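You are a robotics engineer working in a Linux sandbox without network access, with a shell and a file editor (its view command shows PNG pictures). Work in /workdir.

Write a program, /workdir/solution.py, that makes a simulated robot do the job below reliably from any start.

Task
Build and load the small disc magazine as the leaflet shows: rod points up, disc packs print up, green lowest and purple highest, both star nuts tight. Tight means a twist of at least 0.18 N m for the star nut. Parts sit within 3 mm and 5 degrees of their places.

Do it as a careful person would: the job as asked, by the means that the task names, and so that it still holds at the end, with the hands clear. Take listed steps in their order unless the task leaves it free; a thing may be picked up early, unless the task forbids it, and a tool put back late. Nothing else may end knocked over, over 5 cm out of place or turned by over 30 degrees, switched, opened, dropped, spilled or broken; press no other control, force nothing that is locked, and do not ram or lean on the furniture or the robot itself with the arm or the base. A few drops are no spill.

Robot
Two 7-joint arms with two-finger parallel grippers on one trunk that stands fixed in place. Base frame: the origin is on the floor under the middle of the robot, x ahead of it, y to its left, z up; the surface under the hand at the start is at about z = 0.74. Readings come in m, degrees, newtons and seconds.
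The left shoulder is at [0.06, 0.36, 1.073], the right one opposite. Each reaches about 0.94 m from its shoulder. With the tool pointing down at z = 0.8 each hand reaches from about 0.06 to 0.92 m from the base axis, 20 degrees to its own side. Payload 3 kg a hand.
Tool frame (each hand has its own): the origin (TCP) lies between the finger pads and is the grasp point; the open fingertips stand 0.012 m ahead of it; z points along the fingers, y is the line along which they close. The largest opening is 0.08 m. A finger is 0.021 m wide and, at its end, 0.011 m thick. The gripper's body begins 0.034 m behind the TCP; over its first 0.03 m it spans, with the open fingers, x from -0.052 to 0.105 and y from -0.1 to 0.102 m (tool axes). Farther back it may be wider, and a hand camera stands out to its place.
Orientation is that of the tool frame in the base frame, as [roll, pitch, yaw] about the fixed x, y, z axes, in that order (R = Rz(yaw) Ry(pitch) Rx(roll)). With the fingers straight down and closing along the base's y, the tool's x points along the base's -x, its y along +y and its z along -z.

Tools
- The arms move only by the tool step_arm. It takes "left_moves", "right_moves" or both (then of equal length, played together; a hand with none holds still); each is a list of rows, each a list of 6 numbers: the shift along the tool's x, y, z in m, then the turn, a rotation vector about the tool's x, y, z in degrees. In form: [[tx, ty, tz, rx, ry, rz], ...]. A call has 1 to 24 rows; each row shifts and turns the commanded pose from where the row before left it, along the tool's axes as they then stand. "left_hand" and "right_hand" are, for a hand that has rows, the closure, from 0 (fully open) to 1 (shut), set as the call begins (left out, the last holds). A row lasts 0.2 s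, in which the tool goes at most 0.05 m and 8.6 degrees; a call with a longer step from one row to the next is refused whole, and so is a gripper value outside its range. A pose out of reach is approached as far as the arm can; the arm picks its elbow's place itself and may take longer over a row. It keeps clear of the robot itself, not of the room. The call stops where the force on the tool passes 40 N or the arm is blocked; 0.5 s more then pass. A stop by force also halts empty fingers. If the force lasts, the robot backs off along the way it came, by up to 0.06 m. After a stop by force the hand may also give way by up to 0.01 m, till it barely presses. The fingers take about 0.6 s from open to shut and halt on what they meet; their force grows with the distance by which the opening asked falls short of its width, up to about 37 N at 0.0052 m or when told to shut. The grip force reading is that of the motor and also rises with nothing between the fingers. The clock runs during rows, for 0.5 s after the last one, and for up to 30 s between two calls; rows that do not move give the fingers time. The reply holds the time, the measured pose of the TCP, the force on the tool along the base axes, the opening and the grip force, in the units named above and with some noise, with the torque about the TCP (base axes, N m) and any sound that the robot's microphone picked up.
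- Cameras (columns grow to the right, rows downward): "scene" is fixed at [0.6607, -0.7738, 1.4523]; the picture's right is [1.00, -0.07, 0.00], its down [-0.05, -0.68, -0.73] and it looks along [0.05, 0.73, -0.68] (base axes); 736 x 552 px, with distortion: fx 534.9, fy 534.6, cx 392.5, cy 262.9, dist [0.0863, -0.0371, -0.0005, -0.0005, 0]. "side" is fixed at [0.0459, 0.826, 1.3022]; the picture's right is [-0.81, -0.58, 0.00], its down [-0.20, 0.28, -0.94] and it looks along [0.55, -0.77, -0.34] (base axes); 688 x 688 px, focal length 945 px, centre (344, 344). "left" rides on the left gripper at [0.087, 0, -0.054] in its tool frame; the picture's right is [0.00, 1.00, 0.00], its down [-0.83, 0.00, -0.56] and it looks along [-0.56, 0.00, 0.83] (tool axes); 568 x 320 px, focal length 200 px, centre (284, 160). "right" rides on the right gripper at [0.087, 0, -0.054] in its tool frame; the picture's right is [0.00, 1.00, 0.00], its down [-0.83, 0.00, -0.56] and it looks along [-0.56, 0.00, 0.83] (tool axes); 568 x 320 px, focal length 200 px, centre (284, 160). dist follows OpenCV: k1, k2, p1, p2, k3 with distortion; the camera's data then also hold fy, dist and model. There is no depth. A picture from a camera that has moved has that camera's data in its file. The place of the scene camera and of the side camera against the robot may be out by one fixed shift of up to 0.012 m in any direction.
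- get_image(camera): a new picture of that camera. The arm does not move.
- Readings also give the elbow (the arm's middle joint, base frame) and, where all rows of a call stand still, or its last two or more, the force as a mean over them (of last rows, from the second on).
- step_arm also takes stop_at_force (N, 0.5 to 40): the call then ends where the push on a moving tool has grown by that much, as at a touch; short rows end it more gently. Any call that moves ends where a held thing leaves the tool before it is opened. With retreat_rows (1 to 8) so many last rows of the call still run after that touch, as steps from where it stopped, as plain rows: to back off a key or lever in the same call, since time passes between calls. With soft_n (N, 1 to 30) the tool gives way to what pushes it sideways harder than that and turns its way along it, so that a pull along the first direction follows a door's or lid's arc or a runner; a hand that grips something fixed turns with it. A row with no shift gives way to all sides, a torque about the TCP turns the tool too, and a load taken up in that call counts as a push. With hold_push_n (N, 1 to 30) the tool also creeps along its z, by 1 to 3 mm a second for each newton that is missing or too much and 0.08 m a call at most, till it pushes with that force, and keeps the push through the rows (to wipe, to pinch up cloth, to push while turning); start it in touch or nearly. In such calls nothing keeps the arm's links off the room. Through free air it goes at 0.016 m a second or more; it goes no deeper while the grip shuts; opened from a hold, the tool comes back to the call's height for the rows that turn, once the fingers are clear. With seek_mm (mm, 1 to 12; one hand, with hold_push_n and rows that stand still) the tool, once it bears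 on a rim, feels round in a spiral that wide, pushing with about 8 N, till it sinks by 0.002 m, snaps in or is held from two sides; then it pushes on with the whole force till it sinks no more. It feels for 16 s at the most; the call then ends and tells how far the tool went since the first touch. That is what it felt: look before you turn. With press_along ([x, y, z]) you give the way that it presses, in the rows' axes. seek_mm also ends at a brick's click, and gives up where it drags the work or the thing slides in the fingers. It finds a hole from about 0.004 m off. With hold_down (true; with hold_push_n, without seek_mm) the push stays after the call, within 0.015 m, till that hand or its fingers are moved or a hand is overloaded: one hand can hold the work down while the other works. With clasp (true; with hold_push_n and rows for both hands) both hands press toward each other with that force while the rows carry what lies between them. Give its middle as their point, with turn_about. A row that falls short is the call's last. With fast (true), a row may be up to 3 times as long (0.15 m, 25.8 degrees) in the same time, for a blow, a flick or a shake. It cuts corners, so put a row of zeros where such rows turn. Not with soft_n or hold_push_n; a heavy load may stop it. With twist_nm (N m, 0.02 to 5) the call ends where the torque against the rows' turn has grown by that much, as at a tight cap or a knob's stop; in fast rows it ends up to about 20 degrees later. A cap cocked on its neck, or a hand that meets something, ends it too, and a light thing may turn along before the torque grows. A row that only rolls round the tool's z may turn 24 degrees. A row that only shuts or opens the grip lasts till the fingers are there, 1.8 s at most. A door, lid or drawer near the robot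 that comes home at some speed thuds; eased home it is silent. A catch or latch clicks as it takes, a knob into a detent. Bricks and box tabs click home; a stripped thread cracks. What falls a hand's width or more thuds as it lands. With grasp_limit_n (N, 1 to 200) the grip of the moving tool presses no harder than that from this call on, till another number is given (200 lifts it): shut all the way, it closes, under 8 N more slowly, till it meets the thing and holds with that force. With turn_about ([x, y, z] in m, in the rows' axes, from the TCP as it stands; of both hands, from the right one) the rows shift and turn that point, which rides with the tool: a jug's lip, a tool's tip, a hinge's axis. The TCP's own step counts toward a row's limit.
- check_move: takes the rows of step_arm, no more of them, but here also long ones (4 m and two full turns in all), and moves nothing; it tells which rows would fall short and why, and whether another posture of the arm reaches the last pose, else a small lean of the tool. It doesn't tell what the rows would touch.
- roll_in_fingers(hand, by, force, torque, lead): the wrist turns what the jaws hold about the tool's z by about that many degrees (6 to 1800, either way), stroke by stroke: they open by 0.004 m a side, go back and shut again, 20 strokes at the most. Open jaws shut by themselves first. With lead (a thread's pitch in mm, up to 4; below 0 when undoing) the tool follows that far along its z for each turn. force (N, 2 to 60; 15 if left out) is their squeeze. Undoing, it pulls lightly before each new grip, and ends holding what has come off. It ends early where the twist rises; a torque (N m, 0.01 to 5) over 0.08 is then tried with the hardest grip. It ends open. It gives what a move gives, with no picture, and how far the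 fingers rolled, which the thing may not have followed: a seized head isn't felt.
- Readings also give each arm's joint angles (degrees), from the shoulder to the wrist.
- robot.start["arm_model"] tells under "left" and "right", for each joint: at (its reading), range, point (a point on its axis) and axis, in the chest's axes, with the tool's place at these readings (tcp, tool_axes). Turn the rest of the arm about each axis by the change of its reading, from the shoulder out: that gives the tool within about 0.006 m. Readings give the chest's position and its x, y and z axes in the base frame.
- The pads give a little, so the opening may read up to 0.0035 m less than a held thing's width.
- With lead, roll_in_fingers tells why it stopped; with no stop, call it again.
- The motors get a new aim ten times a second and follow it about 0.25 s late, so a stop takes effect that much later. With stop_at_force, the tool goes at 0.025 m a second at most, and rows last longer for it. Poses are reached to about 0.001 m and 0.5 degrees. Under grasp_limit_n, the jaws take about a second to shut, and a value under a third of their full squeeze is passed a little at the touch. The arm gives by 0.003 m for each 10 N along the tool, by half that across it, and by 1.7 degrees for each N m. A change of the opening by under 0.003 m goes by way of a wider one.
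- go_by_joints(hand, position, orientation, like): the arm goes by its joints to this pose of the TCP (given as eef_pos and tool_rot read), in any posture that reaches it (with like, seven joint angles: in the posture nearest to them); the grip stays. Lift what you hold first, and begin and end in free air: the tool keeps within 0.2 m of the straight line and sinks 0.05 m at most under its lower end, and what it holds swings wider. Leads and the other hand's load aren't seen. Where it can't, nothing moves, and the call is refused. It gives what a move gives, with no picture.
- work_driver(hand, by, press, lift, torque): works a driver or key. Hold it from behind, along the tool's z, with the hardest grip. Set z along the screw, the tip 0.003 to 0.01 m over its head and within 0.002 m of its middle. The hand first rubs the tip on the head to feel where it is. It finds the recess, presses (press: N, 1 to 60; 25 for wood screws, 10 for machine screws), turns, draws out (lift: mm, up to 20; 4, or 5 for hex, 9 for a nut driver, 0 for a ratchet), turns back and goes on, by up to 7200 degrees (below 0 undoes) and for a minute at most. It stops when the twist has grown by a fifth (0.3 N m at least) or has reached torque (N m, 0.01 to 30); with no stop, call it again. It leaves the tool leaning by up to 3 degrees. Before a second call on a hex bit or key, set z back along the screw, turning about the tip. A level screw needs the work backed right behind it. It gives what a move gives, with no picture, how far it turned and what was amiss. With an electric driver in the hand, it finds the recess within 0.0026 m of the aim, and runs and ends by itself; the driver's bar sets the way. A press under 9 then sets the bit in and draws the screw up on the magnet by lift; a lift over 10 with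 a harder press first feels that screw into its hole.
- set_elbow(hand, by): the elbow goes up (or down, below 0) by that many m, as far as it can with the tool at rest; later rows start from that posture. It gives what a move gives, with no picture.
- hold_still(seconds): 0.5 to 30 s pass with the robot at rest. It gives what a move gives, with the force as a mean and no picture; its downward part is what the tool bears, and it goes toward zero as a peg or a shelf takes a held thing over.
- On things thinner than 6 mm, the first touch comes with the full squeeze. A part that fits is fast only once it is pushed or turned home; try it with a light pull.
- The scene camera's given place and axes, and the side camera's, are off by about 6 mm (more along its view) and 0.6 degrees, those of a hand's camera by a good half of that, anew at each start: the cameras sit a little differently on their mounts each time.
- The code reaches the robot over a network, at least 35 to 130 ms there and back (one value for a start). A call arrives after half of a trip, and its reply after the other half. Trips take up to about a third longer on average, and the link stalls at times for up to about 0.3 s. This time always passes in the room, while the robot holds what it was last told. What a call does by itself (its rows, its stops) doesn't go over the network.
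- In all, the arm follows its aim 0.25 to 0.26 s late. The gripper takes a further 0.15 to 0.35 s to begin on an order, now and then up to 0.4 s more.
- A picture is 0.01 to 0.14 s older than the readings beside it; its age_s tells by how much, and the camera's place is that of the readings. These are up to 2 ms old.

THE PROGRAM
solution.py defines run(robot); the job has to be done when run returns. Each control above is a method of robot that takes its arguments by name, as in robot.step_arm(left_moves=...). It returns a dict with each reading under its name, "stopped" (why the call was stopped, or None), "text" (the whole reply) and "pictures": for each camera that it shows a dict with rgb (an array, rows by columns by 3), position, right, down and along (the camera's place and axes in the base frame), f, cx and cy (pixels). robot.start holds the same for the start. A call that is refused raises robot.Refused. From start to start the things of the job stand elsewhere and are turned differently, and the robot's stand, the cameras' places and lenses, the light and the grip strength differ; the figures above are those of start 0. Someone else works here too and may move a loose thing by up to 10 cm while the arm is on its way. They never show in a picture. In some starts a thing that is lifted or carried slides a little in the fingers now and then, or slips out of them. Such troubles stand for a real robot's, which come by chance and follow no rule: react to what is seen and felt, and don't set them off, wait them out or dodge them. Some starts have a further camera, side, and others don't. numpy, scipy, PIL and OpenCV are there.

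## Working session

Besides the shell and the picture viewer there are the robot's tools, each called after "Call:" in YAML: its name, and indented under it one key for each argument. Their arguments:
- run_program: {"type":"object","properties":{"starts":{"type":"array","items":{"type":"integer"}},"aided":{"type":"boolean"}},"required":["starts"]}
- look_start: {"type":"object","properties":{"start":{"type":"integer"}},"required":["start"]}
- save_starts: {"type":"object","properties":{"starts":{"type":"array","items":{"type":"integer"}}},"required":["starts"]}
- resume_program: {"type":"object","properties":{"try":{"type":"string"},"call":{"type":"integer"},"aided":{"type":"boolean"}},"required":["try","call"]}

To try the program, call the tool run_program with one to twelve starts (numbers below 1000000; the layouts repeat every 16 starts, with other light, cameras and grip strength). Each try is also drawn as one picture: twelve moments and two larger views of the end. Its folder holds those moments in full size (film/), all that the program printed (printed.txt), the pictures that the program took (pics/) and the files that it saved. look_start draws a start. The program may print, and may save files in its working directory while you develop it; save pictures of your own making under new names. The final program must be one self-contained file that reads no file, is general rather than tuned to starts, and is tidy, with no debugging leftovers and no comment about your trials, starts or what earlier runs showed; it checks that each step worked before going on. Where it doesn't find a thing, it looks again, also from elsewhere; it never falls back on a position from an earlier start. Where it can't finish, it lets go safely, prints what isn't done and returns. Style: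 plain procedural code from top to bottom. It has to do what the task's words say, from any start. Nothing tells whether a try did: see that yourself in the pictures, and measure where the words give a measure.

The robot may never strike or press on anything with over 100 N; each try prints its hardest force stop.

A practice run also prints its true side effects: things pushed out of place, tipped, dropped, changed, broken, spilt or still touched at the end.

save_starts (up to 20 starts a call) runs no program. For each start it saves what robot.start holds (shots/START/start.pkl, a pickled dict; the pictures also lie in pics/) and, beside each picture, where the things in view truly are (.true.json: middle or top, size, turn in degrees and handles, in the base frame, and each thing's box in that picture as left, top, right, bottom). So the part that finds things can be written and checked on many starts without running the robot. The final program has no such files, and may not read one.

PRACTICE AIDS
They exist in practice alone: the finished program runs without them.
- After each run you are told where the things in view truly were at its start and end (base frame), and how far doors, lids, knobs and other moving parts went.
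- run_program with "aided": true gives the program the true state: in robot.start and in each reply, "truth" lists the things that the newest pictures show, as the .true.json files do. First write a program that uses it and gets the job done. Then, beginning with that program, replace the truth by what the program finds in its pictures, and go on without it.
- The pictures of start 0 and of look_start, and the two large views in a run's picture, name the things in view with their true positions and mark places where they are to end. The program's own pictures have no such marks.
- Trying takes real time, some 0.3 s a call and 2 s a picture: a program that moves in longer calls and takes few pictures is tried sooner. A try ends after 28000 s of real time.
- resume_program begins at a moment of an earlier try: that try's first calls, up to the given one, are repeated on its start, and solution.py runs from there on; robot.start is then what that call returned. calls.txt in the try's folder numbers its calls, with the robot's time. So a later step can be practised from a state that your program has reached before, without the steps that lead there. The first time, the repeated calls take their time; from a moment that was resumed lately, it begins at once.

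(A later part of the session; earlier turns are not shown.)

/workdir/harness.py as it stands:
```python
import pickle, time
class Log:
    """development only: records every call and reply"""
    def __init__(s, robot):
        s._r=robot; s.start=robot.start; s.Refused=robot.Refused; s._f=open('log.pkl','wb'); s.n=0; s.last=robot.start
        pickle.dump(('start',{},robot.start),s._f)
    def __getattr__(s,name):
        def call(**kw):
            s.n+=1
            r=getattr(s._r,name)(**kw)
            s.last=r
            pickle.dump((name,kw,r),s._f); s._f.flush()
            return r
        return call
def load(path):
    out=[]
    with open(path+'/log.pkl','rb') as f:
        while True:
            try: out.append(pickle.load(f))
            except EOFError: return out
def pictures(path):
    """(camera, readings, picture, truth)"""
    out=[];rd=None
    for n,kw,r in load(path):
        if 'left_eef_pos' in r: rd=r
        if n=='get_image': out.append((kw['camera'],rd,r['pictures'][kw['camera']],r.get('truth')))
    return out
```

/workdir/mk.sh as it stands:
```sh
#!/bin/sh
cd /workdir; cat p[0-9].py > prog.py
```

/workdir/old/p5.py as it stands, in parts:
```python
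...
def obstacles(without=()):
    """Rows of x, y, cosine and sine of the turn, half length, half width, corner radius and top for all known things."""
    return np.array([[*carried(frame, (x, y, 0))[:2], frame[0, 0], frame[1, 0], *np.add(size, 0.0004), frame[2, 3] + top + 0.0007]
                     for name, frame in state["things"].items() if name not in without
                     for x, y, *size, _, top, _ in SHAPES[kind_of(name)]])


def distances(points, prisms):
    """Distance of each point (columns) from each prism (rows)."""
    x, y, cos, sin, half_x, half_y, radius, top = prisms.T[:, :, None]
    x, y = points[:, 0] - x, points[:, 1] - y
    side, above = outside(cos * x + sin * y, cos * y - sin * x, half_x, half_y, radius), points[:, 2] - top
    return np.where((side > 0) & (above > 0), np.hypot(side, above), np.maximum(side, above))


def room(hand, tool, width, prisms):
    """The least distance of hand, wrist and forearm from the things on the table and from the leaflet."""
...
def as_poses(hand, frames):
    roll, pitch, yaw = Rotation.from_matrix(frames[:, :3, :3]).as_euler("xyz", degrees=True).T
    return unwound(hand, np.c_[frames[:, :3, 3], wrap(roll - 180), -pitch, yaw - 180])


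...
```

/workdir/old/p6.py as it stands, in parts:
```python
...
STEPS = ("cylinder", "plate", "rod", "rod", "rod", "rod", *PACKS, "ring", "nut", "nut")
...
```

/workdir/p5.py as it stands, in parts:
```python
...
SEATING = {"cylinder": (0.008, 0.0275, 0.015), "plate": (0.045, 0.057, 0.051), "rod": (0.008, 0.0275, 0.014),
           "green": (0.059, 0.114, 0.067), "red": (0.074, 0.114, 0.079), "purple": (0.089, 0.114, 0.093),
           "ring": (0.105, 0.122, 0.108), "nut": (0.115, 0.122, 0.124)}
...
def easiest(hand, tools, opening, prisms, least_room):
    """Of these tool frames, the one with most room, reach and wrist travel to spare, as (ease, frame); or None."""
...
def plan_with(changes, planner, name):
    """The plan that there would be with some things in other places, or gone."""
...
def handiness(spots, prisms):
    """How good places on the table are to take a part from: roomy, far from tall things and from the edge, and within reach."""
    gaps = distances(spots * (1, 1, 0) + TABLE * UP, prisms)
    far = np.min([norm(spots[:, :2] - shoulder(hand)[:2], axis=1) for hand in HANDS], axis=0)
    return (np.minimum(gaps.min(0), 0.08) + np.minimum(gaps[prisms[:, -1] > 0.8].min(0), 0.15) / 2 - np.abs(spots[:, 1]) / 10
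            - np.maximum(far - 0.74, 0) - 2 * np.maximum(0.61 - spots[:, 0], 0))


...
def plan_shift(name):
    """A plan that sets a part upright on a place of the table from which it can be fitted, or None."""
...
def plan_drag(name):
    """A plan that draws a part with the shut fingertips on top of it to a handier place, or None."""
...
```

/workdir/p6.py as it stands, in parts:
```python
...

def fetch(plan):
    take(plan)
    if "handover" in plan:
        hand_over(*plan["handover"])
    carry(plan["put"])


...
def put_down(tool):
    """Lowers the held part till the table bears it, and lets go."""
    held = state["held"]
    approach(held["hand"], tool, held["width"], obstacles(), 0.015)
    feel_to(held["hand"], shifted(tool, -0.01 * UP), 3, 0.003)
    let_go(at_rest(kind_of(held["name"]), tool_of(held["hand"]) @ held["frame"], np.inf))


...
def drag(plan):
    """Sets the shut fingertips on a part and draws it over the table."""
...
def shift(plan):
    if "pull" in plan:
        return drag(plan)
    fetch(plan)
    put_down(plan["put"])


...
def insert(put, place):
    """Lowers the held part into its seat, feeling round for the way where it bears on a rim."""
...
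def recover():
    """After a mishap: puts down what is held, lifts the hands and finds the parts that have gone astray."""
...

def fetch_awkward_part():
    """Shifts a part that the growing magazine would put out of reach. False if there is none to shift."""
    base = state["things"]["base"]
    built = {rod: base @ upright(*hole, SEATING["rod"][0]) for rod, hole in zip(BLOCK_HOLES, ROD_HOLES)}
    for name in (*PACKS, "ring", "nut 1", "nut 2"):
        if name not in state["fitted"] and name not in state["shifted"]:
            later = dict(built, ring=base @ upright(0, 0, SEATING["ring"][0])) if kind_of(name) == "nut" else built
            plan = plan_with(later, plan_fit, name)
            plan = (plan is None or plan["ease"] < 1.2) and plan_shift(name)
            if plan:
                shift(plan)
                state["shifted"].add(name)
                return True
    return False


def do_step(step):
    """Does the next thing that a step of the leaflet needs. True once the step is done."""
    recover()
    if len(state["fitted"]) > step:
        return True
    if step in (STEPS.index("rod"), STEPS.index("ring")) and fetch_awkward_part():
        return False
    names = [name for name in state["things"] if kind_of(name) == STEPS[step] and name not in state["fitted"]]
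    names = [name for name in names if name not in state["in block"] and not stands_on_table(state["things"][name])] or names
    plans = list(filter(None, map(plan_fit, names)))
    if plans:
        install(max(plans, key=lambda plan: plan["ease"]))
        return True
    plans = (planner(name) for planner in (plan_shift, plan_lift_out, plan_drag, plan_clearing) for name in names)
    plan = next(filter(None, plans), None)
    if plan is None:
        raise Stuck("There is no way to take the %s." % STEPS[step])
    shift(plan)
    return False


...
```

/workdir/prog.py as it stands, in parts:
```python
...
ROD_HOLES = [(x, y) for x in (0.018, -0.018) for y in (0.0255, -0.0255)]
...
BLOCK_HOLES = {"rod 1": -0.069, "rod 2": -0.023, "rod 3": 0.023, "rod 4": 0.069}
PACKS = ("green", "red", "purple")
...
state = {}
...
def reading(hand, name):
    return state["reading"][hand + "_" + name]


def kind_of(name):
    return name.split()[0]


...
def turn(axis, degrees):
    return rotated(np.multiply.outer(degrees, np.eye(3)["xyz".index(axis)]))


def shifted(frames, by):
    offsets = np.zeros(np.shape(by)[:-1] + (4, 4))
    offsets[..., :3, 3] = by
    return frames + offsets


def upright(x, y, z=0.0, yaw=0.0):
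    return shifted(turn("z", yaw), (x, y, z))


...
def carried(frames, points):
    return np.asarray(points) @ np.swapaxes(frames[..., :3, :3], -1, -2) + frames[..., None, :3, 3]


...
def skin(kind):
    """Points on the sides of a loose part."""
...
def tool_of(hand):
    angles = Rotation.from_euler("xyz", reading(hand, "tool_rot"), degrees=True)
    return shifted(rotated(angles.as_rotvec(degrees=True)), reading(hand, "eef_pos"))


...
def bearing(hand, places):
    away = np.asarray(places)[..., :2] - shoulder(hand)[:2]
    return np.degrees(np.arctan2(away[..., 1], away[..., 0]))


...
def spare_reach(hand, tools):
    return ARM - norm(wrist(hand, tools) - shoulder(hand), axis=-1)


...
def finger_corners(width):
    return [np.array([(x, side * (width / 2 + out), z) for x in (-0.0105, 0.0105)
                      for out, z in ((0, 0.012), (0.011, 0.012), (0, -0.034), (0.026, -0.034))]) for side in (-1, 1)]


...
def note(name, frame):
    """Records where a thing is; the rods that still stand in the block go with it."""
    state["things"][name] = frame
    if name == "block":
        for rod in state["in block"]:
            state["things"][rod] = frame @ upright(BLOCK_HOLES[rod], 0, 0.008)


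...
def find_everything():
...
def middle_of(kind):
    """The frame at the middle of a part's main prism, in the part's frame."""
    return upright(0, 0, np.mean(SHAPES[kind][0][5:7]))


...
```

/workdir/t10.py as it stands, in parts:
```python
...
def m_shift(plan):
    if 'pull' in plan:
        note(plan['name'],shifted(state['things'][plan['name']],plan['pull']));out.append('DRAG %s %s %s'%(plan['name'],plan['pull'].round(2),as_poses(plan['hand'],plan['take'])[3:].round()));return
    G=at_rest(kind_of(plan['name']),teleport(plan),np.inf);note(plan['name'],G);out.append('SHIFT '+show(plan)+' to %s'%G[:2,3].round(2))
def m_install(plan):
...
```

```bash
cd /workdir && python - <<'EOF'
s=open('p5.py').read()
s+='''

def plan_remedy(names):
    """A plan that brings one of these parts nearer to being fitted, or None."""
    plans = (planner(name) for planner in (plan_shift, plan_lift_out, plan_drag, plan_clearing) for name in names)
    return next(filter(None, plans), None)
'''
open('p5.py','w').write(s)
s=open('p6.py').read()
s=s.replace('''    plans = (planner(name) for planner in (plan_shift, plan_lift_out, plan_drag, plan_clearing) for name in names)
    plan = next(filter(None, plans), None)
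''','''    plan = plan_remedy(names)
''')
old=s[s.index("def fetch_awkward_part("):s.index("def do_step(")]
new='''def plan_ahead(last_chance):
    """A plan that shifts a part that the growing magazine would put out of reach, or None."""
    base = state["things"]["base"]
    built = {rod: base @ upright(*hole, SEATING["rod"][0]) for rod, hole in zip(BLOCK_HOLES, ROD_HOLES)}
    for name in (*PACKS, "ring", "nut 1", "nut 2"):
        if name not in state["fitted"] and name not in state["shifted"]:
            later = dict(built, ring=base @ upright(0, 0, SEATING["ring"][0])) if kind_of(name) == "nut" else built
            fitting = plan_with(later, plan_fit, name)
            if fitting is None or fitting["ease"] < 1.2:
                plan = plan_shift(name) or (fitting is None and (last_chance or kind_of(name) != "nut") and plan_drag(name))
                if plan:
                    return plan
    return None


'''
s=s.replace(old,new)
s=s.replace('''    if step in (STEPS.index("rod"), STEPS.index("ring")) and fetch_awkward_part():
        return False
''','''    plan = step in (STEPS.index("rod"), STEPS.index("ring")) and plan_ahead(STEPS[step] == "ring")
    if plan:
        shift(plan)
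        return False
''')
s=s.replace('''    fetch(plan)
    put_down(plan["put"])
''','''    fetch(plan)
    put_down(plan["put"])
    state["shifted"].add(plan["name"])
''')
open('p6.py','w').write(s)
s=open('t10.py').read()
s=s.replace("note(plan['name'],G);out","note(plan['name'],G);state['shifted'].add(plan['name']);out")
open('t10.py','w').write(s)
EOF
./mk.sh
cat > dev.py <<'EOF'
"""development driver: logging, injected drops, experiments"""
import sys,os,json,pickle,time,traceback
os.environ['OMP_NUM_THREADS']='1'
import numpy as np
from harness import Log
np.set_printoptions(suppress=True,linewidth=200)
NAME={'cylinder':'lift cylinder','plate':'lift plate','green':'fine disc pack','red':'medium disc pack','purple':'coarse disc pack','ring':'ring plate','nut':'star nut','block':'rod block','rod':'guide rod'}
class Dropper(Log):
    def __init__(s,robot,P,seed,chance,wild,kinds):
        Log.__init__(s,robot);s.P=P;s.rng=np.random.default_rng(seed);s.chance=chance;s.wild=wild;s.kinds=kinds;s.seen=None;s.count=None;s.done=set();s.truth=None
    def get_image(s,**kw):
        r=Log.__getattr__(s,'get_image')(**kw)
        if r.get('truth'):s.truth=r['truth']
        return r
    def step_arm(s,**kw):
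        P=s.P;raw=Log.__getattr__(s,'step_arm');held=P.state['held']
        if held is not s.seen:
            s.seen=held;s.count=None
            if held and held['name'] not in s.done and P.kind_of(held['name']) in s.kinds:
                s.done.add(held['name'])
                if s.rng.random()<s.chance:s.count=int(s.rng.integers(2,34))
        key=held and held['hand']+'_moves'
        if held and s.count is not None and key in kw and held['hand']+'_hand' not in kw:
            rows=kw[key];h=held['hand']
            if 'stop_at_force' in kw:s.count=1
            if s.count>len(rows):s.count-=len(rows)
            else:
                raw(**dict(kw,**{key:rows[:s.count]}));s.count=None;wild=s.rng.random()<s.wild and 'stop_at_force' not in kw and P.kind_of(held['name'])!='rod'
                if wild:
                    up=P.tool_of(h)[2,:3];raw(**{key:[[*(up*.02).tolist(),0,0,0]]*int(s.rng.integers(3,5))})
                    a=float(s.rng.choice([-1,1])*s.rng.uniform(3,7));raw(**{key:[[0,0,0,0,a,0]]*7})
                raw(**{key:[[0.]*6],h+'_hand':max(0.,1-(held['width']+.008)/.08)});raw(**{key:[[0.]*6]*2})
                r=raw(**{key:[[0.]*6],h+'_hand':1.});P.print('DBG INJECT',held['name'],'wild' if wild else '',r[h+'_eef_pos'],r[h+'_width'])
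                return r
        return raw(**kw)
def truth_of(robot,name,near=None):
    T=[t for t in robot.truth or [] if t['name']==NAME[name.split()[0]]]
    if near is not None and T:T=[min(T,key=lambda t:np.linalg.norm(np.array(t['centre'])-near))]
    return [{k:t[k] for k in t if k in('centre','tilt','yaw','foot_top_z')} for t in T]
def main(robot):
    import importlib,cv2,prog as P
    importlib.reload(P);cv2.setNumThreads(1)
    start=int(os.getcwd().split('start')[-1]) if 'start' in os.getcwd() else 0
    modes=json.load(open('/workdir/modes.json'));mode=modes.get(str(start),modes['default'])
    robot=Dropper(robot,P,start,mode.get('chance',0),mode.get('wild',0),mode.get('kinds',list(NAME)));t0=time.time();f=open('dbg.txt','w')
    def p(*a):
        print('[%d]'%robot.n,*a,file=f,flush=True)
        if not str(a[0]).startswith('DBG'):print(str(a[0])[:150],*a[1:])
    P.print=p
    def snap(tag):
        pickle.dump({k:v for k,v in P.state.items() if k not in('robot','reading')},open('%s_%d.pkl'%(tag,robot.n),'wb'))
    search0,around0,step0=P.search,P.views_around,P.do_step
    def search(name):
        F=search0(name);m=(F@P.middle_of(P.kind_of(name)))[:3,3]
        p('DBG FOUND',name,m.round(4),'tilt',round(float(np.degrees(np.arccos(np.clip(F[2,2],-1,1)))),1),'truth',truth_of(robot,name,m));return F
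    def around(hand,place):
        v=around0(hand,place)
        if P.state['missing']:snap('views')
        return v
    def step(k):
        snap('step');return step0(k)
    P.search,P.views_around,P.do_step=search,around,step
    try:
        if 'exp' in mode:importlib.import_module(mode['exp']).go(P,robot,mode,p)
        else:P.run(robot)
    except Exception:
        p('ERROR',traceback.format_exc()[-900:])
    p('DBG real time',round(time.time()-t0),'cwd',os.getcwd())
EOF
cat > dev_solution.py <<'EOF'
import sys; sys.path.insert(0,'/workdir')
def run(robot):
    import dev
    dev.main(robot)
EOF
cat > exp2.py <<'EOF'
import numpy as np,dev
def go(P,robot,mode,p):
    P.state.update({"robot": robot, "reading": robot.start, "bases": {}, "fitted": {}, "missing": {}, "held": None,"in block": set(P.BLOCK_HOLES), "shifted": set(), "failed": []})
    P.find_everything()
    for name,lean in zip(('nut 1','green','plate','ring','nut 2','red','cylinder'),mode['leans']):
        F=P.state['things'][name];kind=P.kind_of(name);pts=P.carried(F,P.skin(kind));pr=P.obstacles([name]);mid=F[:3,3]
        hand='left' if mid[1]>0 else 'right';b=P.bearing(hand,mid)
        tools=P.turn('z',b+np.arange(-40,41,10))@P.turn('y',-lean)@P.DOWN
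        tools=np.concatenate([tools,tools@P.turn('z',180)])
        c=P.carried(tools,np.vstack(P.finger_corners(0)));low=np.exp((c[...,2:].min(1,keepdims=True)-c[...,2:])/.002)
        tips=np.c_[np.sum(low*c,1)[:,:2]/low.sum(1),c[...,2].min(1)];aim=P.carried(F,[(0,.037*(kind=='ring'),0)])[0]
        st=P.easiest(hand,P.shifted(tools,(*aim[:2],pts[:,2].max())-tips),0,pr,.003)
        if not st:p('DBG no start',name);continue
        best=None
        for a in range(0,360,30):
            pull=.05*np.array([np.cos(np.radians(a)),np.sin(np.radians(a)),0]);steps=np.linspace(0,pull,6)[1:]
            if P.distances(np.vstack(pts+steps[:,None]),pr).min()>.003 and (mid+pull)[0]>.6 and all(P.room(hand,t,0,pr)>.003 and P.spare_reach(hand,t)>0 for t in P.shifted(st[1],steps)):
                g=P.handiness((mid+pull)[None],pr)[0]
                if best is None or g>best[0]:best=g,pull
        if not best:p('DBG no pull',name);continue
        try:
            P.drag({'name':name,'hand':hand,'take':st[1],'pull':best[1]})
            p('DBG DRAGGED',name,lean,'from',mid.round(3),'expected',(mid+best[1]).round(3),P.as_poses(hand,P.tool_of(hand)).round(3),P.reading(hand,'contact_force'),P.state['reading']['text'][-200:].split('\n')[-1])
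        except P.Mishap as e:p(e)
        P.recover()
EOF
cp dev_solution.py solution.py
cat > modes.json <<'EOF'
{"default":{"chance":0.6,"wild":0.4},
"50":{"exp":"exp2","leans":[1,1,1,1,45,45,1]},
"51":{"exp":"exp2","leans":[25,25,45,45,25,1,20]},
"48":{},"52":{},"57":{}}
EOF
cat v/r1.txt
```

```text
0 46 SHIFT cylinder:l e1.1 l20 y-35>l20 y-50 to [0.62 0.33]; SHIFT green:r e2.8 l10 y6>l10 y49 to [ 0.75 -0.36]; SHIFT nut 1:r e3.0 l10 y10>l10 y49 to [ 0.61 -0.38]
1 39 SHIFT plate:l e2.5 l20 y-27>l20 y-90 to [ 0.63 -0.18]; SHIFT ring:r e2.7 l0 y8>l0 y60 to [ 0.65 -0.19]; SHIFT nut 1:r e3.2 l0 y37>l0 y70 to [ 0.68 -0.03]; SHIFT nut 2:r e2.4 l20 y25>l20 y90 to [0.6  0.11]
2 8 SHIFT nut 1:r e3.0 l10 y55>l10 y70 to [ 0.62 -0.12]
3 9 SHIFT green:r e2.2 l20 y6>l20 y49 to [ 0.61 -0.33]; SHIFT nut 1:l e2.8 l10 y-31>l10 y-90 to [ 0.62 -0.19]
4 18 STUCK There is no way to take the plate.
5 9 SHIFT nut 1:l e3.0 l0 y-9>l0 y-90 to [ 0.62 -0.16]; SHIFT nut 2:l e2.3 l20 y-21>l20 y-50 to [0.62 0.3 ]
6 24 SHIFT plate:r e1.0 l30 y169>l30 y49 to [ 0.67 -0.24]; SHIFT nut 1:r e2.6 l20 y-7>l20 y90 to [0.63 0.21]; SHIFT nut 2:r e3.0 l10 y30>l10 y49 to [ 0.72 -0.3 ]
7 10 rod 1:l e1.4 l35 y-36>l35 y-75
8 9 SHIFT nut 2:r e2.0 l40 y157>l40 y30 to [ 0.68 -0.48]
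```

Call:
run_program:
  starts: [48,49,50,51,52,53,54,55,56,57,60,62]
  aided: true

```text
start 48: the program ran to its end; ended at 971 s after 400 calls; force stops 0; side effects: none; picture: runs/020_start48/film.png
truly, at the start (base frame, m): lift cylinder middle [0.653, 0.13, 0.764], turned 120.0 degrees; lift plate middle [0.643, 0.06, 0.747], turned -76.0 degrees; guide rod middle [0.795, 0.247, 0.801], turned -53.0 degrees; guide rod middle [0.822, 0.21, 0.801], turned -53.0 degrees; guide rod middle [0.85, 0.174, 0.801], turned -53.0 degrees; guide rod middle [0.878, 0.137, 0.801], turned -53.0 degrees; fine disc pack middle [0.66, -0.191, 0.747], turned -25.0 degrees; medium disc pack middle [0.787, -0.256, 0.747], turned -148.0 degrees; coarse disc pack middle [0.693, -0.297, 0.747], turned -18.0 degrees; ring plate middle [0.757, -0.409, 0.745], turned 160.0 degrees; star nut middle [0.747, -0.152, 0.749], turned -12.0 degrees; star nut middle [0.867, -0.063, 0.749], turned -118.0 degrees; rod block middle [0.836, 0.192, 0.754], turned -53.0 degrees
truly, at the end (base frame, m): lift cylinder middle [0.73, -0.03, 0.772], turned 69.0 degrees; lift plate middle [0.73, -0.03, 0.792], turned -132.0 degrees; guide rod middle [0.748, -0.005, 0.801], turned -75.0 degrees; guide rod middle [0.748, -0.056, 0.801], turned -104.0 degrees; guide rod middle [0.712, -0.005, 0.801], turned -165.0 degrees; guide rod middle [0.712, -0.056, 0.801], turned -60.0 degrees; fine disc pack middle [0.729, -0.031, 0.806], turned -10.0 degrees; medium disc pack middle [0.73, -0.031, 0.821], turned -123.0 degrees; coarse disc pack middle [0.731, -0.03, 0.836], turned 12.0 degrees; ring plate middle [0.73, -0.031, 0.85], turned -90.0 degrees; star nut middle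 [0.73, -0.082, 0.864], turned -48.0 degrees; star nut middle [0.73, 0.022, 0.864], turned -65.0 degrees
The magazine is built and loaded.

start 49: the program ran to its end; ended at 851 s after 435 calls; force stops 0; side effects: none; picture: runs/020_start49/film.png
truly, at the start (base frame, m): lift cylinder middle [0.836, 0.159, 0.764], turned 126.0 degrees; lift plate middle [0.899, 0.305, 0.747], turned -134.0 degrees; guide rod middle [0.784, 0.485, 0.801], turned -88.0 degrees; guide rod middle [0.786, 0.439, 0.801], turned -88.0 degrees; guide rod middle [0.788, 0.393, 0.801], turned -88.0 degrees; guide rod middle [0.79, 0.347, 0.801], turned -88.0 degrees; fine disc pack middle [0.68, -0.105, 0.747], turned -168.0 degrees; medium disc pack middle [0.615, 0.209, 0.747], turned 50.0 degrees; coarse disc pack middle [0.665, 0.026, 0.747], turned -57.0 degrees; ring plate middle [0.819, -0.057, 0.745], turned 86.0 degrees; star nut middle [0.893, 0.152, 0.749], turned 23.0 degrees; star nut middle [0.661, 0.121, 0.749], turned 128.0 degrees; rod block middle [0.787, 0.416, 0.754], turned -88.0 degrees
truly, at the end (base frame, m): lift cylinder middle [0.731, 0.169, 0.772], turned 45.0 degrees; lift plate middle [0.731, 0.169, 0.792], turned -9.0 degrees; guide rod middle [0.784, 0.485, 0.801], turned -88.0 degrees; guide rod middle [0.786, 0.439, 0.801], turned -88.0 degrees; guide rod middle [0.617, 0.51, 0.793], turned 90.0 degrees; guide rod middle [0.79, 0.347, 0.801], turned -88.0 degrees; fine disc pack middle [0.68, -0.105, 0.747], turned -168.0 degrees; medium disc pack middle [0.615, 0.209, 0.747], turned 50.0 degrees; coarse disc pack middle [0.665, 0.026, 0.747], turned -57.0 degrees; ring plate middle [0.615, -0.21, 0.745], turned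 60.0 degrees; star nut middle [0.721, -0.03, 0.749], turned -22.0 degrees; star nut middle [0.616, 0.331, 0.749], turned 78.0 degrees; rod block middle [0.787, 0.416, 0.754], turned -88.0 degrees; worn disc middle [0.72, -0.65, 0.754], turned -50.0 degrees
The cylinder slipped out of the fingers.
The cylinder lies a little off.
The fingers met something on their way to the cylinder.
The cylinder lies a little off.
The cylinder is not seen where it should be.
The nut 1 slipped out of the fingers.
The rod 2 slipped out of the fingers.
The rod 2 lies a little off.
Too many tries went wrong. Not fitted: rod, rod, rod, rod, green, red, purple, ring, nut, nut.

start 50: the program ran to its end; ended at 451 s after 186 calls; force stops 0; side effects: none; picture: runs/020_start50/film.png
truly, at the start (base frame, m): lift cylinder middle [0.564, 0.291, 0.764], turned 27.0 degrees; lift plate middle [0.689, 0.35, 0.747], turned 100.0 degrees; guide rod middle [0.797, 0.382, 0.801], turned -84.0 degrees; guide rod middle [0.802, 0.336, 0.801], turned -84.0 degrees; guide rod middle [0.806, 0.29, 0.801], turned -84.0 degrees; guide rod middle [0.811, 0.244, 0.801], turned -84.0 degrees; fine disc pack middle [0.667, -0.045, 0.747], turned -142.0 degrees; medium disc pack middle [0.644, 0.115, 0.747], turned -62.0 degrees; coarse disc pack middle [0.861, -0.24, 0.747], turned -141.0 degrees; ring plate middle [0.657, -0.346, 0.745], turned -109.0 degrees; star nut middle [0.716, 0.248, 0.749], turned 51.0 degrees; star nut middle [0.603, 0.044, 0.749], turned 131.0 degrees
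truly, at the end (base frame, m): lift cylinder middle [0.596, 0.273, 0.753], turned 61.0 degrees; lift plate middle [0.66, 0.35, 0.747], turned 102.0 degrees; guide rod middle [0.797, 0.382, 0.801], turned -84.0 degrees; guide rod middle [0.802, 0.336, 0.801], turned -84.0 degrees; guide rod middle [0.806, 0.29, 0.801], turned -84.0 degrees; guide rod middle [0.811, 0.244, 0.801], turned -84.0 degrees; fine disc pack middle [0.649, -0.077, 0.747], turned -142.0 degrees; medium disc pack middle [0.62, 0.103, 0.747], turned -61.0 degrees; coarse disc pack middle [0.861, -0.24, 0.747], turned -141.0 degrees; ring plate middle [0.66, -0.319, 0.745], turned -111.0 degrees; star nut middle [0.696, 0.238, 0.753], turned 61.0 degrees; star nut middle [0.604, 0.002, 0.749], turned 130.0 degrees; rod block middle [0.804, 0.313, 0.754], turned -84.0 degrees

start 51: the program ran to its end; ended at 66 s after 36 calls; force stops 0; side effects: none; picture: runs/020_start51/film.png
truly, at the start (base frame, m): lift cylinder middle [0.666, 0.202, 0.764], turned -70.0 degrees; lift plate middle [0.615, -0.083, 0.747], turned 40.0 degrees; guide rod middle [0.78, 0.278, 0.801], turned -64.0 degrees; guide rod middle [0.8, 0.236, 0.801], turned -64.0 degrees; guide rod middle [0.82, 0.195, 0.801], turned -64.0 degrees; guide rod middle [0.84, 0.154, 0.801], turned -64.0 degrees; fine disc pack middle [0.628, -0.198, 0.747], turned -172.0 degrees; medium disc pack middle [0.735, -0.328, 0.747], turned -122.0 degrees; coarse disc pack middle [0.849, -0.463, 0.747], turned 134.0 degrees; ring plate middle [0.864, -0.126, 0.745], turned -2.0 degrees; star nut middle [0.772, -0.235, 0.749], turned 44.0 degrees; star nut middle [0.59, -0.396, 0.749], turned -123.0 degrees
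truly, at the end (base frame, m): lift cylinder middle [0.666, 0.202, 0.764], turned -70.0 degrees; lift plate middle [0.615, -0.083, 0.747], turned 40.0 degrees; guide rod middle [0.78, 0.278, 0.801], turned -64.0 degrees; guide rod middle [0.8, 0.236, 0.801], turned -64.0 degrees; guide rod middle [0.82, 0.195, 0.801], turned -64.0 degrees; guide rod middle [0.84, 0.154, 0.801], turned -64.0 degrees; fine disc pack middle [0.628, -0.198, 0.747], turned -172.0 degrees; medium disc pack middle [0.735, -0.328, 0.747], turned -122.0 degrees; coarse disc pack middle [0.849, -0.463, 0.747], turned 134.0 degrees; ring plate middle [0.864, -0.126, 0.745], turned -2.0 degrees; star nut middle [0.772, -0.235, 0.749], turned 44.0 degrees; star nut middle [0.59, -0.396, 0.749], turned -123.0 degrees; rod block middle [0.81, 0.216, 0.754], turned -64.0 degrees
ERROR Traceback (most recent call last):
  File "/workdir/dev.py", line 64, in main
    if 'exp' in mode:importlib.import_module(mode['exp']).go(P,robot,mode,p)
                     ~~~~~~~~~~~~~~~~~~~~~~~~~~~~~~~~~~~~~~~^^^^^^^^^^^^^^^^
  File "/workdir/exp2.py", line 4, in go
    P.find_everything()
    ~~~~~~~~~~~~~~~~~^^
  File "/workdir/prog.py", line 777, in find_everything
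    calibrate(hand, state["things"]["base"], views)
    ~~~~~~~~~^^^^^^^^^^^^^^^^^^^^^^^^^^^^^^^^^^^^^^
  File "/workdir/prog.py", line 741, in calibrate
    raise Mishap("The %s hand's pictures of the base do not agree." % hand)
prog.Mishap: The right hand's pictures of the base do not agree.

start 52: the program ran to its end; ended at 824 s after 379 calls; force stops 0; side effects: none; picture: runs/020_start52/film.png
truly, at the start (base frame, m): lift cylinder middle [0.599, -0.017, 0.764], turned 139.0 degrees; lift plate middle [0.805, 0.005, 0.747], turned 128.0 degrees; guide rod middle [0.702, 0.355, 0.801], turned -82.0 degrees; guide rod middle [0.709, 0.309, 0.801], turned -82.0 degrees; guide rod middle [0.716, 0.264, 0.801], turned -82.0 degrees; guide rod middle [0.722, 0.218, 0.801], turned -82.0 degrees; fine disc pack middle [0.648, -0.104, 0.747], turned 100.0 degrees; medium disc pack middle [0.654, 0.125, 0.747], turned 71.0 degrees; coarse disc pack middle [0.627, -0.232, 0.747], turned -11.0 degrees; ring plate middle [0.806, -0.177, 0.745], turned 101.0 degrees; star nut middle [0.9, 0.094, 0.749], turned 54.0 degrees; star nut middle [0.797, 0.079, 0.749], turned -143.0 degrees; rod block middle [0.712, 0.286, 0.754], turned -82.0 degrees
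truly, at the end (base frame, m): lift cylinder middle [0.73, 0.07, 0.772], turned 105.0 degrees; lift plate middle [0.731, 0.069, 0.792], turned -158.0 degrees; guide rod middle [0.748, 0.044, 0.801], turned -125.0 degrees; guide rod middle [0.712, 0.044, 0.801], turned -75.0 degrees; guide rod middle [0.712, 0.095, 0.801], turned -165.0 degrees; guide rod middle [0.748, 0.095, 0.801], turned -90.0 degrees; fine disc pack middle [0.73, 0.07, 0.806], turned 110.0 degrees; medium disc pack middle [0.73, 0.069, 0.821], turned 1.0 degrees; coarse disc pack middle [0.73, 0.071, 0.836], turned 9.0 degrees; ring plate middle [0.73, 0.07, 0.85], turned 90.0 degrees; star nut middle [0.9, 0.094, 0.749], turned 54.0 degrees; star nut middle [0.73, 0.018, 0.864], turned 156.0 degrees; rod block middle [0.712, 0.286, 0.754], turned -82.0 degrees
There is no way to take the nut. Not fitted: nut.

start 53: the program ran to its end; ended at 817 s after 394 calls; force stops 0; side effects: none; picture: runs/020_start53/film.png
truly, at the start (base frame, m): lift cylinder middle [0.569, 0.0, 0.764], turned -112.0 degrees; lift plate middle [0.676, 0.235, 0.747], turned 7.0 degrees; guide rod middle [0.885, 0.366, 0.801], turned -120.0 degrees; guide rod middle [0.863, 0.326, 0.801], turned -120.0 degrees; guide rod middle [0.84, 0.287, 0.801], turned -120.0 degrees; guide rod middle [0.817, 0.247, 0.801], turned -120.0 degrees; fine disc pack middle [0.592, -0.268, 0.747], turned 141.0 degrees; medium disc pack middle [0.562, 0.188, 0.747], turned 134.0 degrees; coarse disc pack middle [0.823, -0.063, 0.747], turned 98.0 degrees; ring plate middle [0.652, -0.033, 0.745], turned 103.0 degrees; star nut middle [0.618, 0.111, 0.749], turned -114.0 degrees; star nut middle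 [0.795, -0.158, 0.749], turned -108.0 degrees
truly, at the end (base frame, m): lift cylinder middle [0.73, 0.069, 0.772], turned -155.0 degrees; lift plate middle [0.731, 0.069, 0.792], turned -3.0 degrees; guide rod middle [0.885, 0.366, 0.801], turned -120.0 degrees; guide rod middle [0.863, 0.326, 0.801], turned -120.0 degrees; guide rod middle [0.84, 0.287, 0.801], turned -120.0 degrees; guide rod middle [0.706, 0.359, 0.793], turned 82.0 degrees; fine disc pack middle [0.592, -0.268, 0.747], turned 141.0 degrees; medium disc pack middle [0.562, 0.188, 0.747], turned 134.0 degrees; coarse disc pack middle [0.823, -0.063, 0.747], turned 98.0 degrees; ring plate middle [0.616, 0.299, 0.745], turned 120.0 degrees; star nut middle [0.618, 0.111, 0.749], turned -114.0 degrees; star nut middle [0.795, -0.158, 0.749], turned -108.0 degrees
The cylinder slipped out of the fingers.
The ring slipped out of the fingers.
The rod 1 is not seen where it should be.
The right arm fell short of its aim.
The rod 1 lies a little off.
The right arm fell short of its aim.
The right arm fell short of its aim.
The right arm fell short of its aim.
The right arm fell short of its aim.
The right arm fell short of its aim.
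The right arm fell short of its aim.
The right arm fell short of its aim.
The right arm fell short of its aim.
The right arm fell short of its aim.
The right arm fell short of its aim.
Too many tries went wrong. Not fitted: rod, rod, rod, rod, green, red, purple, ring, nut, nut.

start 54: the program ran to its end; ended at 1043 s after 373 calls; force stops 0; side effects: none; picture: runs/020_start54/film.png
truly, at the start (base frame, m): lift cylinder middle [0.764, 0.231, 0.764], turned 173.0 degrees; lift plate middle [0.717, 0.138, 0.747], turned 137.0 degrees; guide rod middle [0.855, 0.226, 0.801], turned -97.0 degrees; guide rod middle [0.85, 0.18, 0.801], turned -97.0 degrees; guide rod middle [0.845, 0.135, 0.801], turned -97.0 degrees; guide rod middle [0.84, 0.089, 0.801], turned -97.0 degrees; fine disc pack middle [0.738, -0.33, 0.747], turned 120.0 degrees; medium disc pack middle [0.664, -0.306, 0.747], turned -90.0 degrees; coarse disc pack middle [0.722, -0.422, 0.747], turned 60.0 degrees; ring plate middle [0.654, -0.138, 0.745], turned -64.0 degrees; star nut middle [0.811, -0.142, 0.749], turned -73.0 degrees; star nut middle [0.752, -0.166, 0.749], turned 88.0 degrees
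truly, at the end (base frame, m): lift cylinder middle [0.717, 0.335, 0.753], turned -140.0 degrees; lift plate middle [0.717, 0.138, 0.747], turned 137.0 degrees; guide rod middle [0.855, 0.226, 0.801], turned -97.0 degrees; guide rod middle [0.85, 0.18, 0.801], turned -97.0 degrees; guide rod middle [0.845, 0.135, 0.801], turned -97.0 degrees; guide rod middle [0.84, 0.089, 0.801], turned -97.0 degrees; fine disc pack middle [0.738, -0.33, 0.747], turned 120.0 degrees; medium disc pack middle [0.664, -0.306, 0.747], turned -90.0 degrees; coarse disc pack middle [0.722, -0.422, 0.747], turned 60.0 degrees; ring plate middle [0.654, -0.138, 0.745], turned -64.0 degrees; star nut middle [0.811, -0.142, 0.749], turned -73.0 degrees; star nut middle [0.752, -0.166, 0.749], turned 88.0 degrees
The cylinder is not seen where it should be.
The cylinder slipped out of the fingers.
The right arm fell short of its aim.
The right arm fell short of its aim.
The cylinder slipped out of the fingers.
The right arm fell short of its aim.
The right arm fell short of its aim.
The right arm fell short of its aim.
The right arm fell short of its aim.
The right arm fell short of its aim.
The right arm fell short of its aim.
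The right arm fell short of its aim.
The right arm fell short of its aim.
The right arm fell short of its aim.
Too many tries went wrong. Not fitted: cylinder, plate, rod, rod, rod, rod, green, red, purple, ring, nut, nut.

start 55: the program ran to its end; ended at 309 s after 139 calls; force stops 0; side effects: none; picture: runs/020_start55/film.png
truly, at the start (base frame, m): lift cylinder middle [0.798, -0.074, 0.764], turned -152.0 degrees; lift plate middle [0.718, 0.069, 0.747], turned -56.0 degrees; guide rod middle [0.84, 0.168, 0.801], turned -97.0 degrees; guide rod middle [0.834, 0.122, 0.801], turned -97.0 degrees; guide rod middle [0.828, 0.077, 0.801], turned -97.0 degrees; guide rod middle [0.822, 0.031, 0.801], turned -97.0 degrees; fine disc pack middle [0.634, -0.084, 0.747], turned 1.0 degrees; medium disc pack middle [0.839, -0.342, 0.747], turned -15.0 degrees; coarse disc pack middle [0.612, -0.314, 0.747], turned 24.0 degrees; ring plate middle [0.67, -0.539, 0.745], turned 139.0 degrees; star nut middle [0.692, -0.346, 0.749], turned 53.0 degrees; star nut middle [0.791, -0.416, 0.749], turned 50.0 degrees
truly, at the end (base frame, m): lift cylinder middle [0.73, -0.13, 0.772], turned -58.0 degrees; lift plate middle [0.73, -0.131, 0.792], turned 12.0 degrees; guide rod middle [0.84, 0.168, 0.801], turned -97.0 degrees; guide rod middle [0.698, -0.095, 0.773], turned -96.0 degrees; guide rod middle [0.828, 0.077, 0.801], turned -97.0 degrees; guide rod middle [0.822, 0.031, 0.801], turned -97.0 degrees; fine disc pack middle [0.634, -0.084, 0.747], turned 1.0 degrees; medium disc pack middle [0.839, -0.342, 0.747], turned -15.0 degrees; coarse disc pack middle [0.612, -0.314, 0.747], turned 24.0 degrees; ring plate middle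 [0.67, -0.539, 0.745], turned 139.0 degrees; star nut middle [0.692, -0.346, 0.749], turned 53.0 degrees; star nut middle [0.791, -0.416, 0.749], turned 50.0 degrees
The rod 3 slipped out of the fingers.
There is no way to take the rod. Not fitted: rod, rod, rod, rod, green, red, purple, ring, nut, nut.

start 56: the program ran to its end; ended at 902 s after 438 calls; force stops 0; side effects: none; picture: runs/020_start56/film.png
truly, at the start (base frame, m): lift cylinder middle [0.641, 0.148, 0.764], turned -149.0 degrees; lift plate middle [0.594, 0.229, 0.747], turned 129.0 degrees; guide rod middle [0.809, 0.264, 0.801], turned -59.0 degrees; guide rod middle [0.832, 0.225, 0.801], turned -59.0 degrees; guide rod middle [0.856, 0.185, 0.801], turned -59.0 degrees; guide rod middle [0.879, 0.146, 0.801], turned -59.0 degrees; fine disc pack middle [0.655, -0.04, 0.747], turned 138.0 degrees; medium disc pack middle [0.697, -0.312, 0.747], turned -30.0 degrees; coarse disc pack middle [0.887, -0.413, 0.747], turned 2.0 degrees; ring plate middle [0.83, -0.155, 0.745], turned 30.0 degrees; star nut middle [0.685, -0.136, 0.749], turned 36.0 degrees; star nut middle [0.852, 0.063, 0.749], turned -138.0 degrees
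truly, at the end (base frame, m): lift cylinder middle [0.73, -0.031, 0.772], turned -164.0 degrees; lift plate middle [0.73, -0.031, 0.792], turned 125.0 degrees; guide rod middle [0.748, -0.005, 0.801], turned -81.0 degrees; guide rod middle [0.633, -0.109, 0.745], turned 0.0 degrees; guide rod middle [0.856, 0.185, 0.801], turned -59.0 degrees; guide rod middle [0.879, 0.146, 0.801], turned -59.0 degrees; fine disc pack middle [0.614, 0.091, 0.747], turned -117.0 degrees; medium disc pack middle [0.697, -0.312, 0.747], turned -30.0 degrees; coarse disc pack middle [0.887, -0.413, 0.747], turned 2.0 degrees; ring plate middle [0.83, -0.155, 0.745], turned 30.0 degrees; star nut middle [0.796, -0.286, 0.749], turned 21.0 degrees; star nut middle [0.692, 0.284, 0.749], turned 12.0 degrees
The plate slipped out of the fingers.
The green slipped out of the fingers.
The nut 2 slipped out of the fingers.
The rod 3 does not go in.
The rod 3 slipped out of the fingers.
The rod 3 is not seen where it should be.
The rod 3 slipped out of the fingers.
The left arm was stopped: stopped in row 2 (left hand): the held thing left the tool; the commanded pose is now the measured one
There is no way to take the rod. Not fitted: rod, rod, rod, green, red, purple, ring, nut, nut.

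start 57: the program ran to its end; ended at 1113 s after 458 calls; force stops 0; side effects: none; picture: runs/020_start57/film.png
truly, at the start (base frame, m): lift cylinder middle [0.693, 0.234, 0.764], turned 72.0 degrees; lift plate middle [0.594, -0.036, 0.747], turned 134.0 degrees; guide rod middle [0.763, 0.144, 0.801], turned -108.0 degrees; guide rod middle [0.749, 0.1, 0.801], turned -108.0 degrees; guide rod middle [0.735, 0.056, 0.801], turned -108.0 degrees; guide rod middle [0.721, 0.013, 0.801], turned -108.0 degrees; fine disc pack middle [0.675, -0.268, 0.747], turned -133.0 degrees; medium disc pack middle [0.801, -0.396, 0.747], turned -76.0 degrees; coarse disc pack middle [0.74, -0.529, 0.747], turned 22.0 degrees; ring plate middle [0.858, -0.166, 0.745], turned 118.0 degrees; star nut middle [0.892, -0.414, 0.749], turned 178.0 degrees; star nut middle [0.589, -0.543, 0.749], turned -34.0 degrees; rod block middle [0.742, 0.078, 0.754], turned -108.0 degrees
truly, at the end (base frame, m): lift cylinder middle [0.73, -0.13, 0.772], turned 34.0 degrees; lift plate middle [0.73, -0.13, 0.792], turned -120.0 degrees; guide rod middle [0.763, 0.144, 0.801], turned -108.0 degrees; guide rod middle [0.699, -0.055, 0.753], turned -68.0 degrees; guide rod middle [0.748, -0.156, 0.801], turned -110.0 degrees; guide rod middle [0.748, -0.105, 0.801], turned -90.0 degrees; fine disc pack middle [0.675, -0.268, 0.747], turned -133.0 degrees; medium disc pack middle [0.801, -0.396, 0.747], turned -76.0 degrees; coarse disc pack middle [0.74, -0.529, 0.747], turned 22.0 degrees; ring plate middle [0.615, 0.18, 0.745], turned -90.0 degrees; star nut middle [0.613, -0.36, 0.749], turned -133.0 degrees; star nut middle [0.589, -0.543, 0.749], turned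 -34.0 degrees
The plate is not seen where it should be.
The fingers met something on their way to the ring.
The rod 3 is not seen where it should be.
The rod 3 is not seen where it should be.
There is no way to take the rod. Not fitted: rod, rod, green, red, purple, ring, nut, nut.

start 60: the program ran to its end; ended at 157 s after 67 calls; force stops 0; side effects: none; picture: runs/020_start60/film.png
truly, at the start (base frame, m): lift cylinder middle [0.65, 0.045, 0.764], turned -61.0 degrees; lift plate middle [0.833, 0.182, 0.747], turned 163.0 degrees; guide rod middle [0.72, 0.23, 0.801], turned -91.0 degrees; guide rod middle [0.719, 0.184, 0.801], turned -91.0 degrees; guide rod middle [0.718, 0.138, 0.801], turned -91.0 degrees; guide rod middle [0.717, 0.092, 0.801], turned -91.0 degrees; fine disc pack middle [0.607, -0.192, 0.747], turned 1.0 degrees; medium disc pack middle [0.588, 0.12, 0.747], turned 38.0 degrees; coarse disc pack middle [0.726, -0.166, 0.747], turned 168.0 degrees; ring plate middle [0.728, -0.244, 0.745], turned -179.0 degrees; star nut middle [0.706, -0.368, 0.749], turned -19.0 degrees; star nut middle [0.85, -0.229, 0.749], turned -121.0 degrees; rod block middle [0.718, 0.161, 0.754], turned -91.0 degrees
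truly, at the end (base frame, m): lift cylinder middle [0.735, -0.042, 0.781], turned -30.0 degrees; lift plate middle [0.833, 0.182, 0.747], turned 163.0 degrees; guide rod middle [0.72, 0.23, 0.801], turned -91.0 degrees; guide rod middle [0.719, 0.184, 0.801], turned -91.0 degrees; guide rod middle [0.718, 0.138, 0.801], turned -91.0 degrees; guide rod middle [0.717, 0.092, 0.801], turned -91.0 degrees; fine disc pack middle [0.607, -0.192, 0.747], turned 1.0 degrees; medium disc pack middle [0.588, 0.12, 0.747], turned 38.0 degrees; coarse disc pack middle [0.726, -0.166, 0.747], turned 168.0 degrees; ring plate middle [0.728, -0.244, 0.745], turned -179.0 degrees; star nut middle [0.706, -0.368, 0.749], turned -19.0 degrees; star nut middle [0.85, -0.229, 0.749], turned -121.0 degrees
The cylinder slipped out of the fingers.
There is no way to take the cylinder. Not fitted: cylinder, plate, rod, rod, rod, rod, green, red, purple, ring, nut, nut.

start 62: the program ran to its end; ended at 795 s after 366 calls; force stops 0; side effects: none; picture: runs/020_start62/film.png
truly, at the start (base frame, m): lift cylinder middle [0.596, 0.069, 0.764], turned 6.0 degrees; lift plate middle [0.585, 0.133, 0.747], turned 172.0 degrees; guide rod middle [0.808, 0.332, 0.801], turned -77.0 degrees; guide rod middle [0.819, 0.287, 0.801], turned -77.0 degrees; guide rod middle [0.829, 0.242, 0.801], turned -77.0 degrees; guide rod middle [0.84, 0.197, 0.801], turned -77.0 degrees; fine disc pack middle [0.608, -0.149, 0.747], turned 88.0 degrees; medium disc pack middle [0.813, 0.032, 0.747], turned -176.0 degrees; coarse disc pack middle [0.622, 0.006, 0.747], turned -89.0 degrees; ring plate middle [0.748, -0.217, 0.745], turned 10.0 degrees; star nut middle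 [0.624, -0.254, 0.749], turned -120.0 degrees; star nut middle [0.818, -0.099, 0.749], turned -42.0 degrees; rod block middle [0.824, 0.265, 0.754], turned -77.0 degrees
truly, at the end (base frame, m): lift cylinder middle [0.73, 0.02, 0.772], turned -13.0 degrees; lift plate middle [0.729, 0.02, 0.792], turned 147.0 degrees; guide rod middle [0.643, 0.226, 0.745], turned 2.0 degrees; guide rod middle [0.818, 0.287, 0.801], turned -76.0 degrees; guide rod middle [0.828, 0.242, 0.801], turned -76.0 degrees; guide rod middle [0.839, 0.197, 0.801], turned -76.0 degrees; fine disc pack middle [0.608, -0.149, 0.747], turned 88.0 degrees; medium disc pack middle [0.616, 0.314, 0.747], turned -46.0 degrees; coarse disc pack middle [0.622, 0.006, 0.747], turned -89.0 degrees; ring plate middle [0.748, -0.217, 0.745], turned 10.0 degrees; star nut middle [0.624, -0.254, 0.749], turned -120.0 degrees; star nut middle [0.745, -0.153, 0.749], turned -47.0 degrees
The nut 2 is not seen where it should be.
The rod 4 slipped out of the fingers.
The fingers met something on their way to the rod 4.
The right arm fell short of its aim.
The rod 4 lies a little off.
The right arm fell short of its aim.
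The right arm fell short of its aim.
The right arm fell short of its aim.
The right arm fell short of its aim.
The right arm fell short of its aim.
The rod 4 slipped out of the fingers.
There is no way to take the rod. Not fitted: rod, rod, rod, rod, green, red, purple, ring, nut, nut.
```

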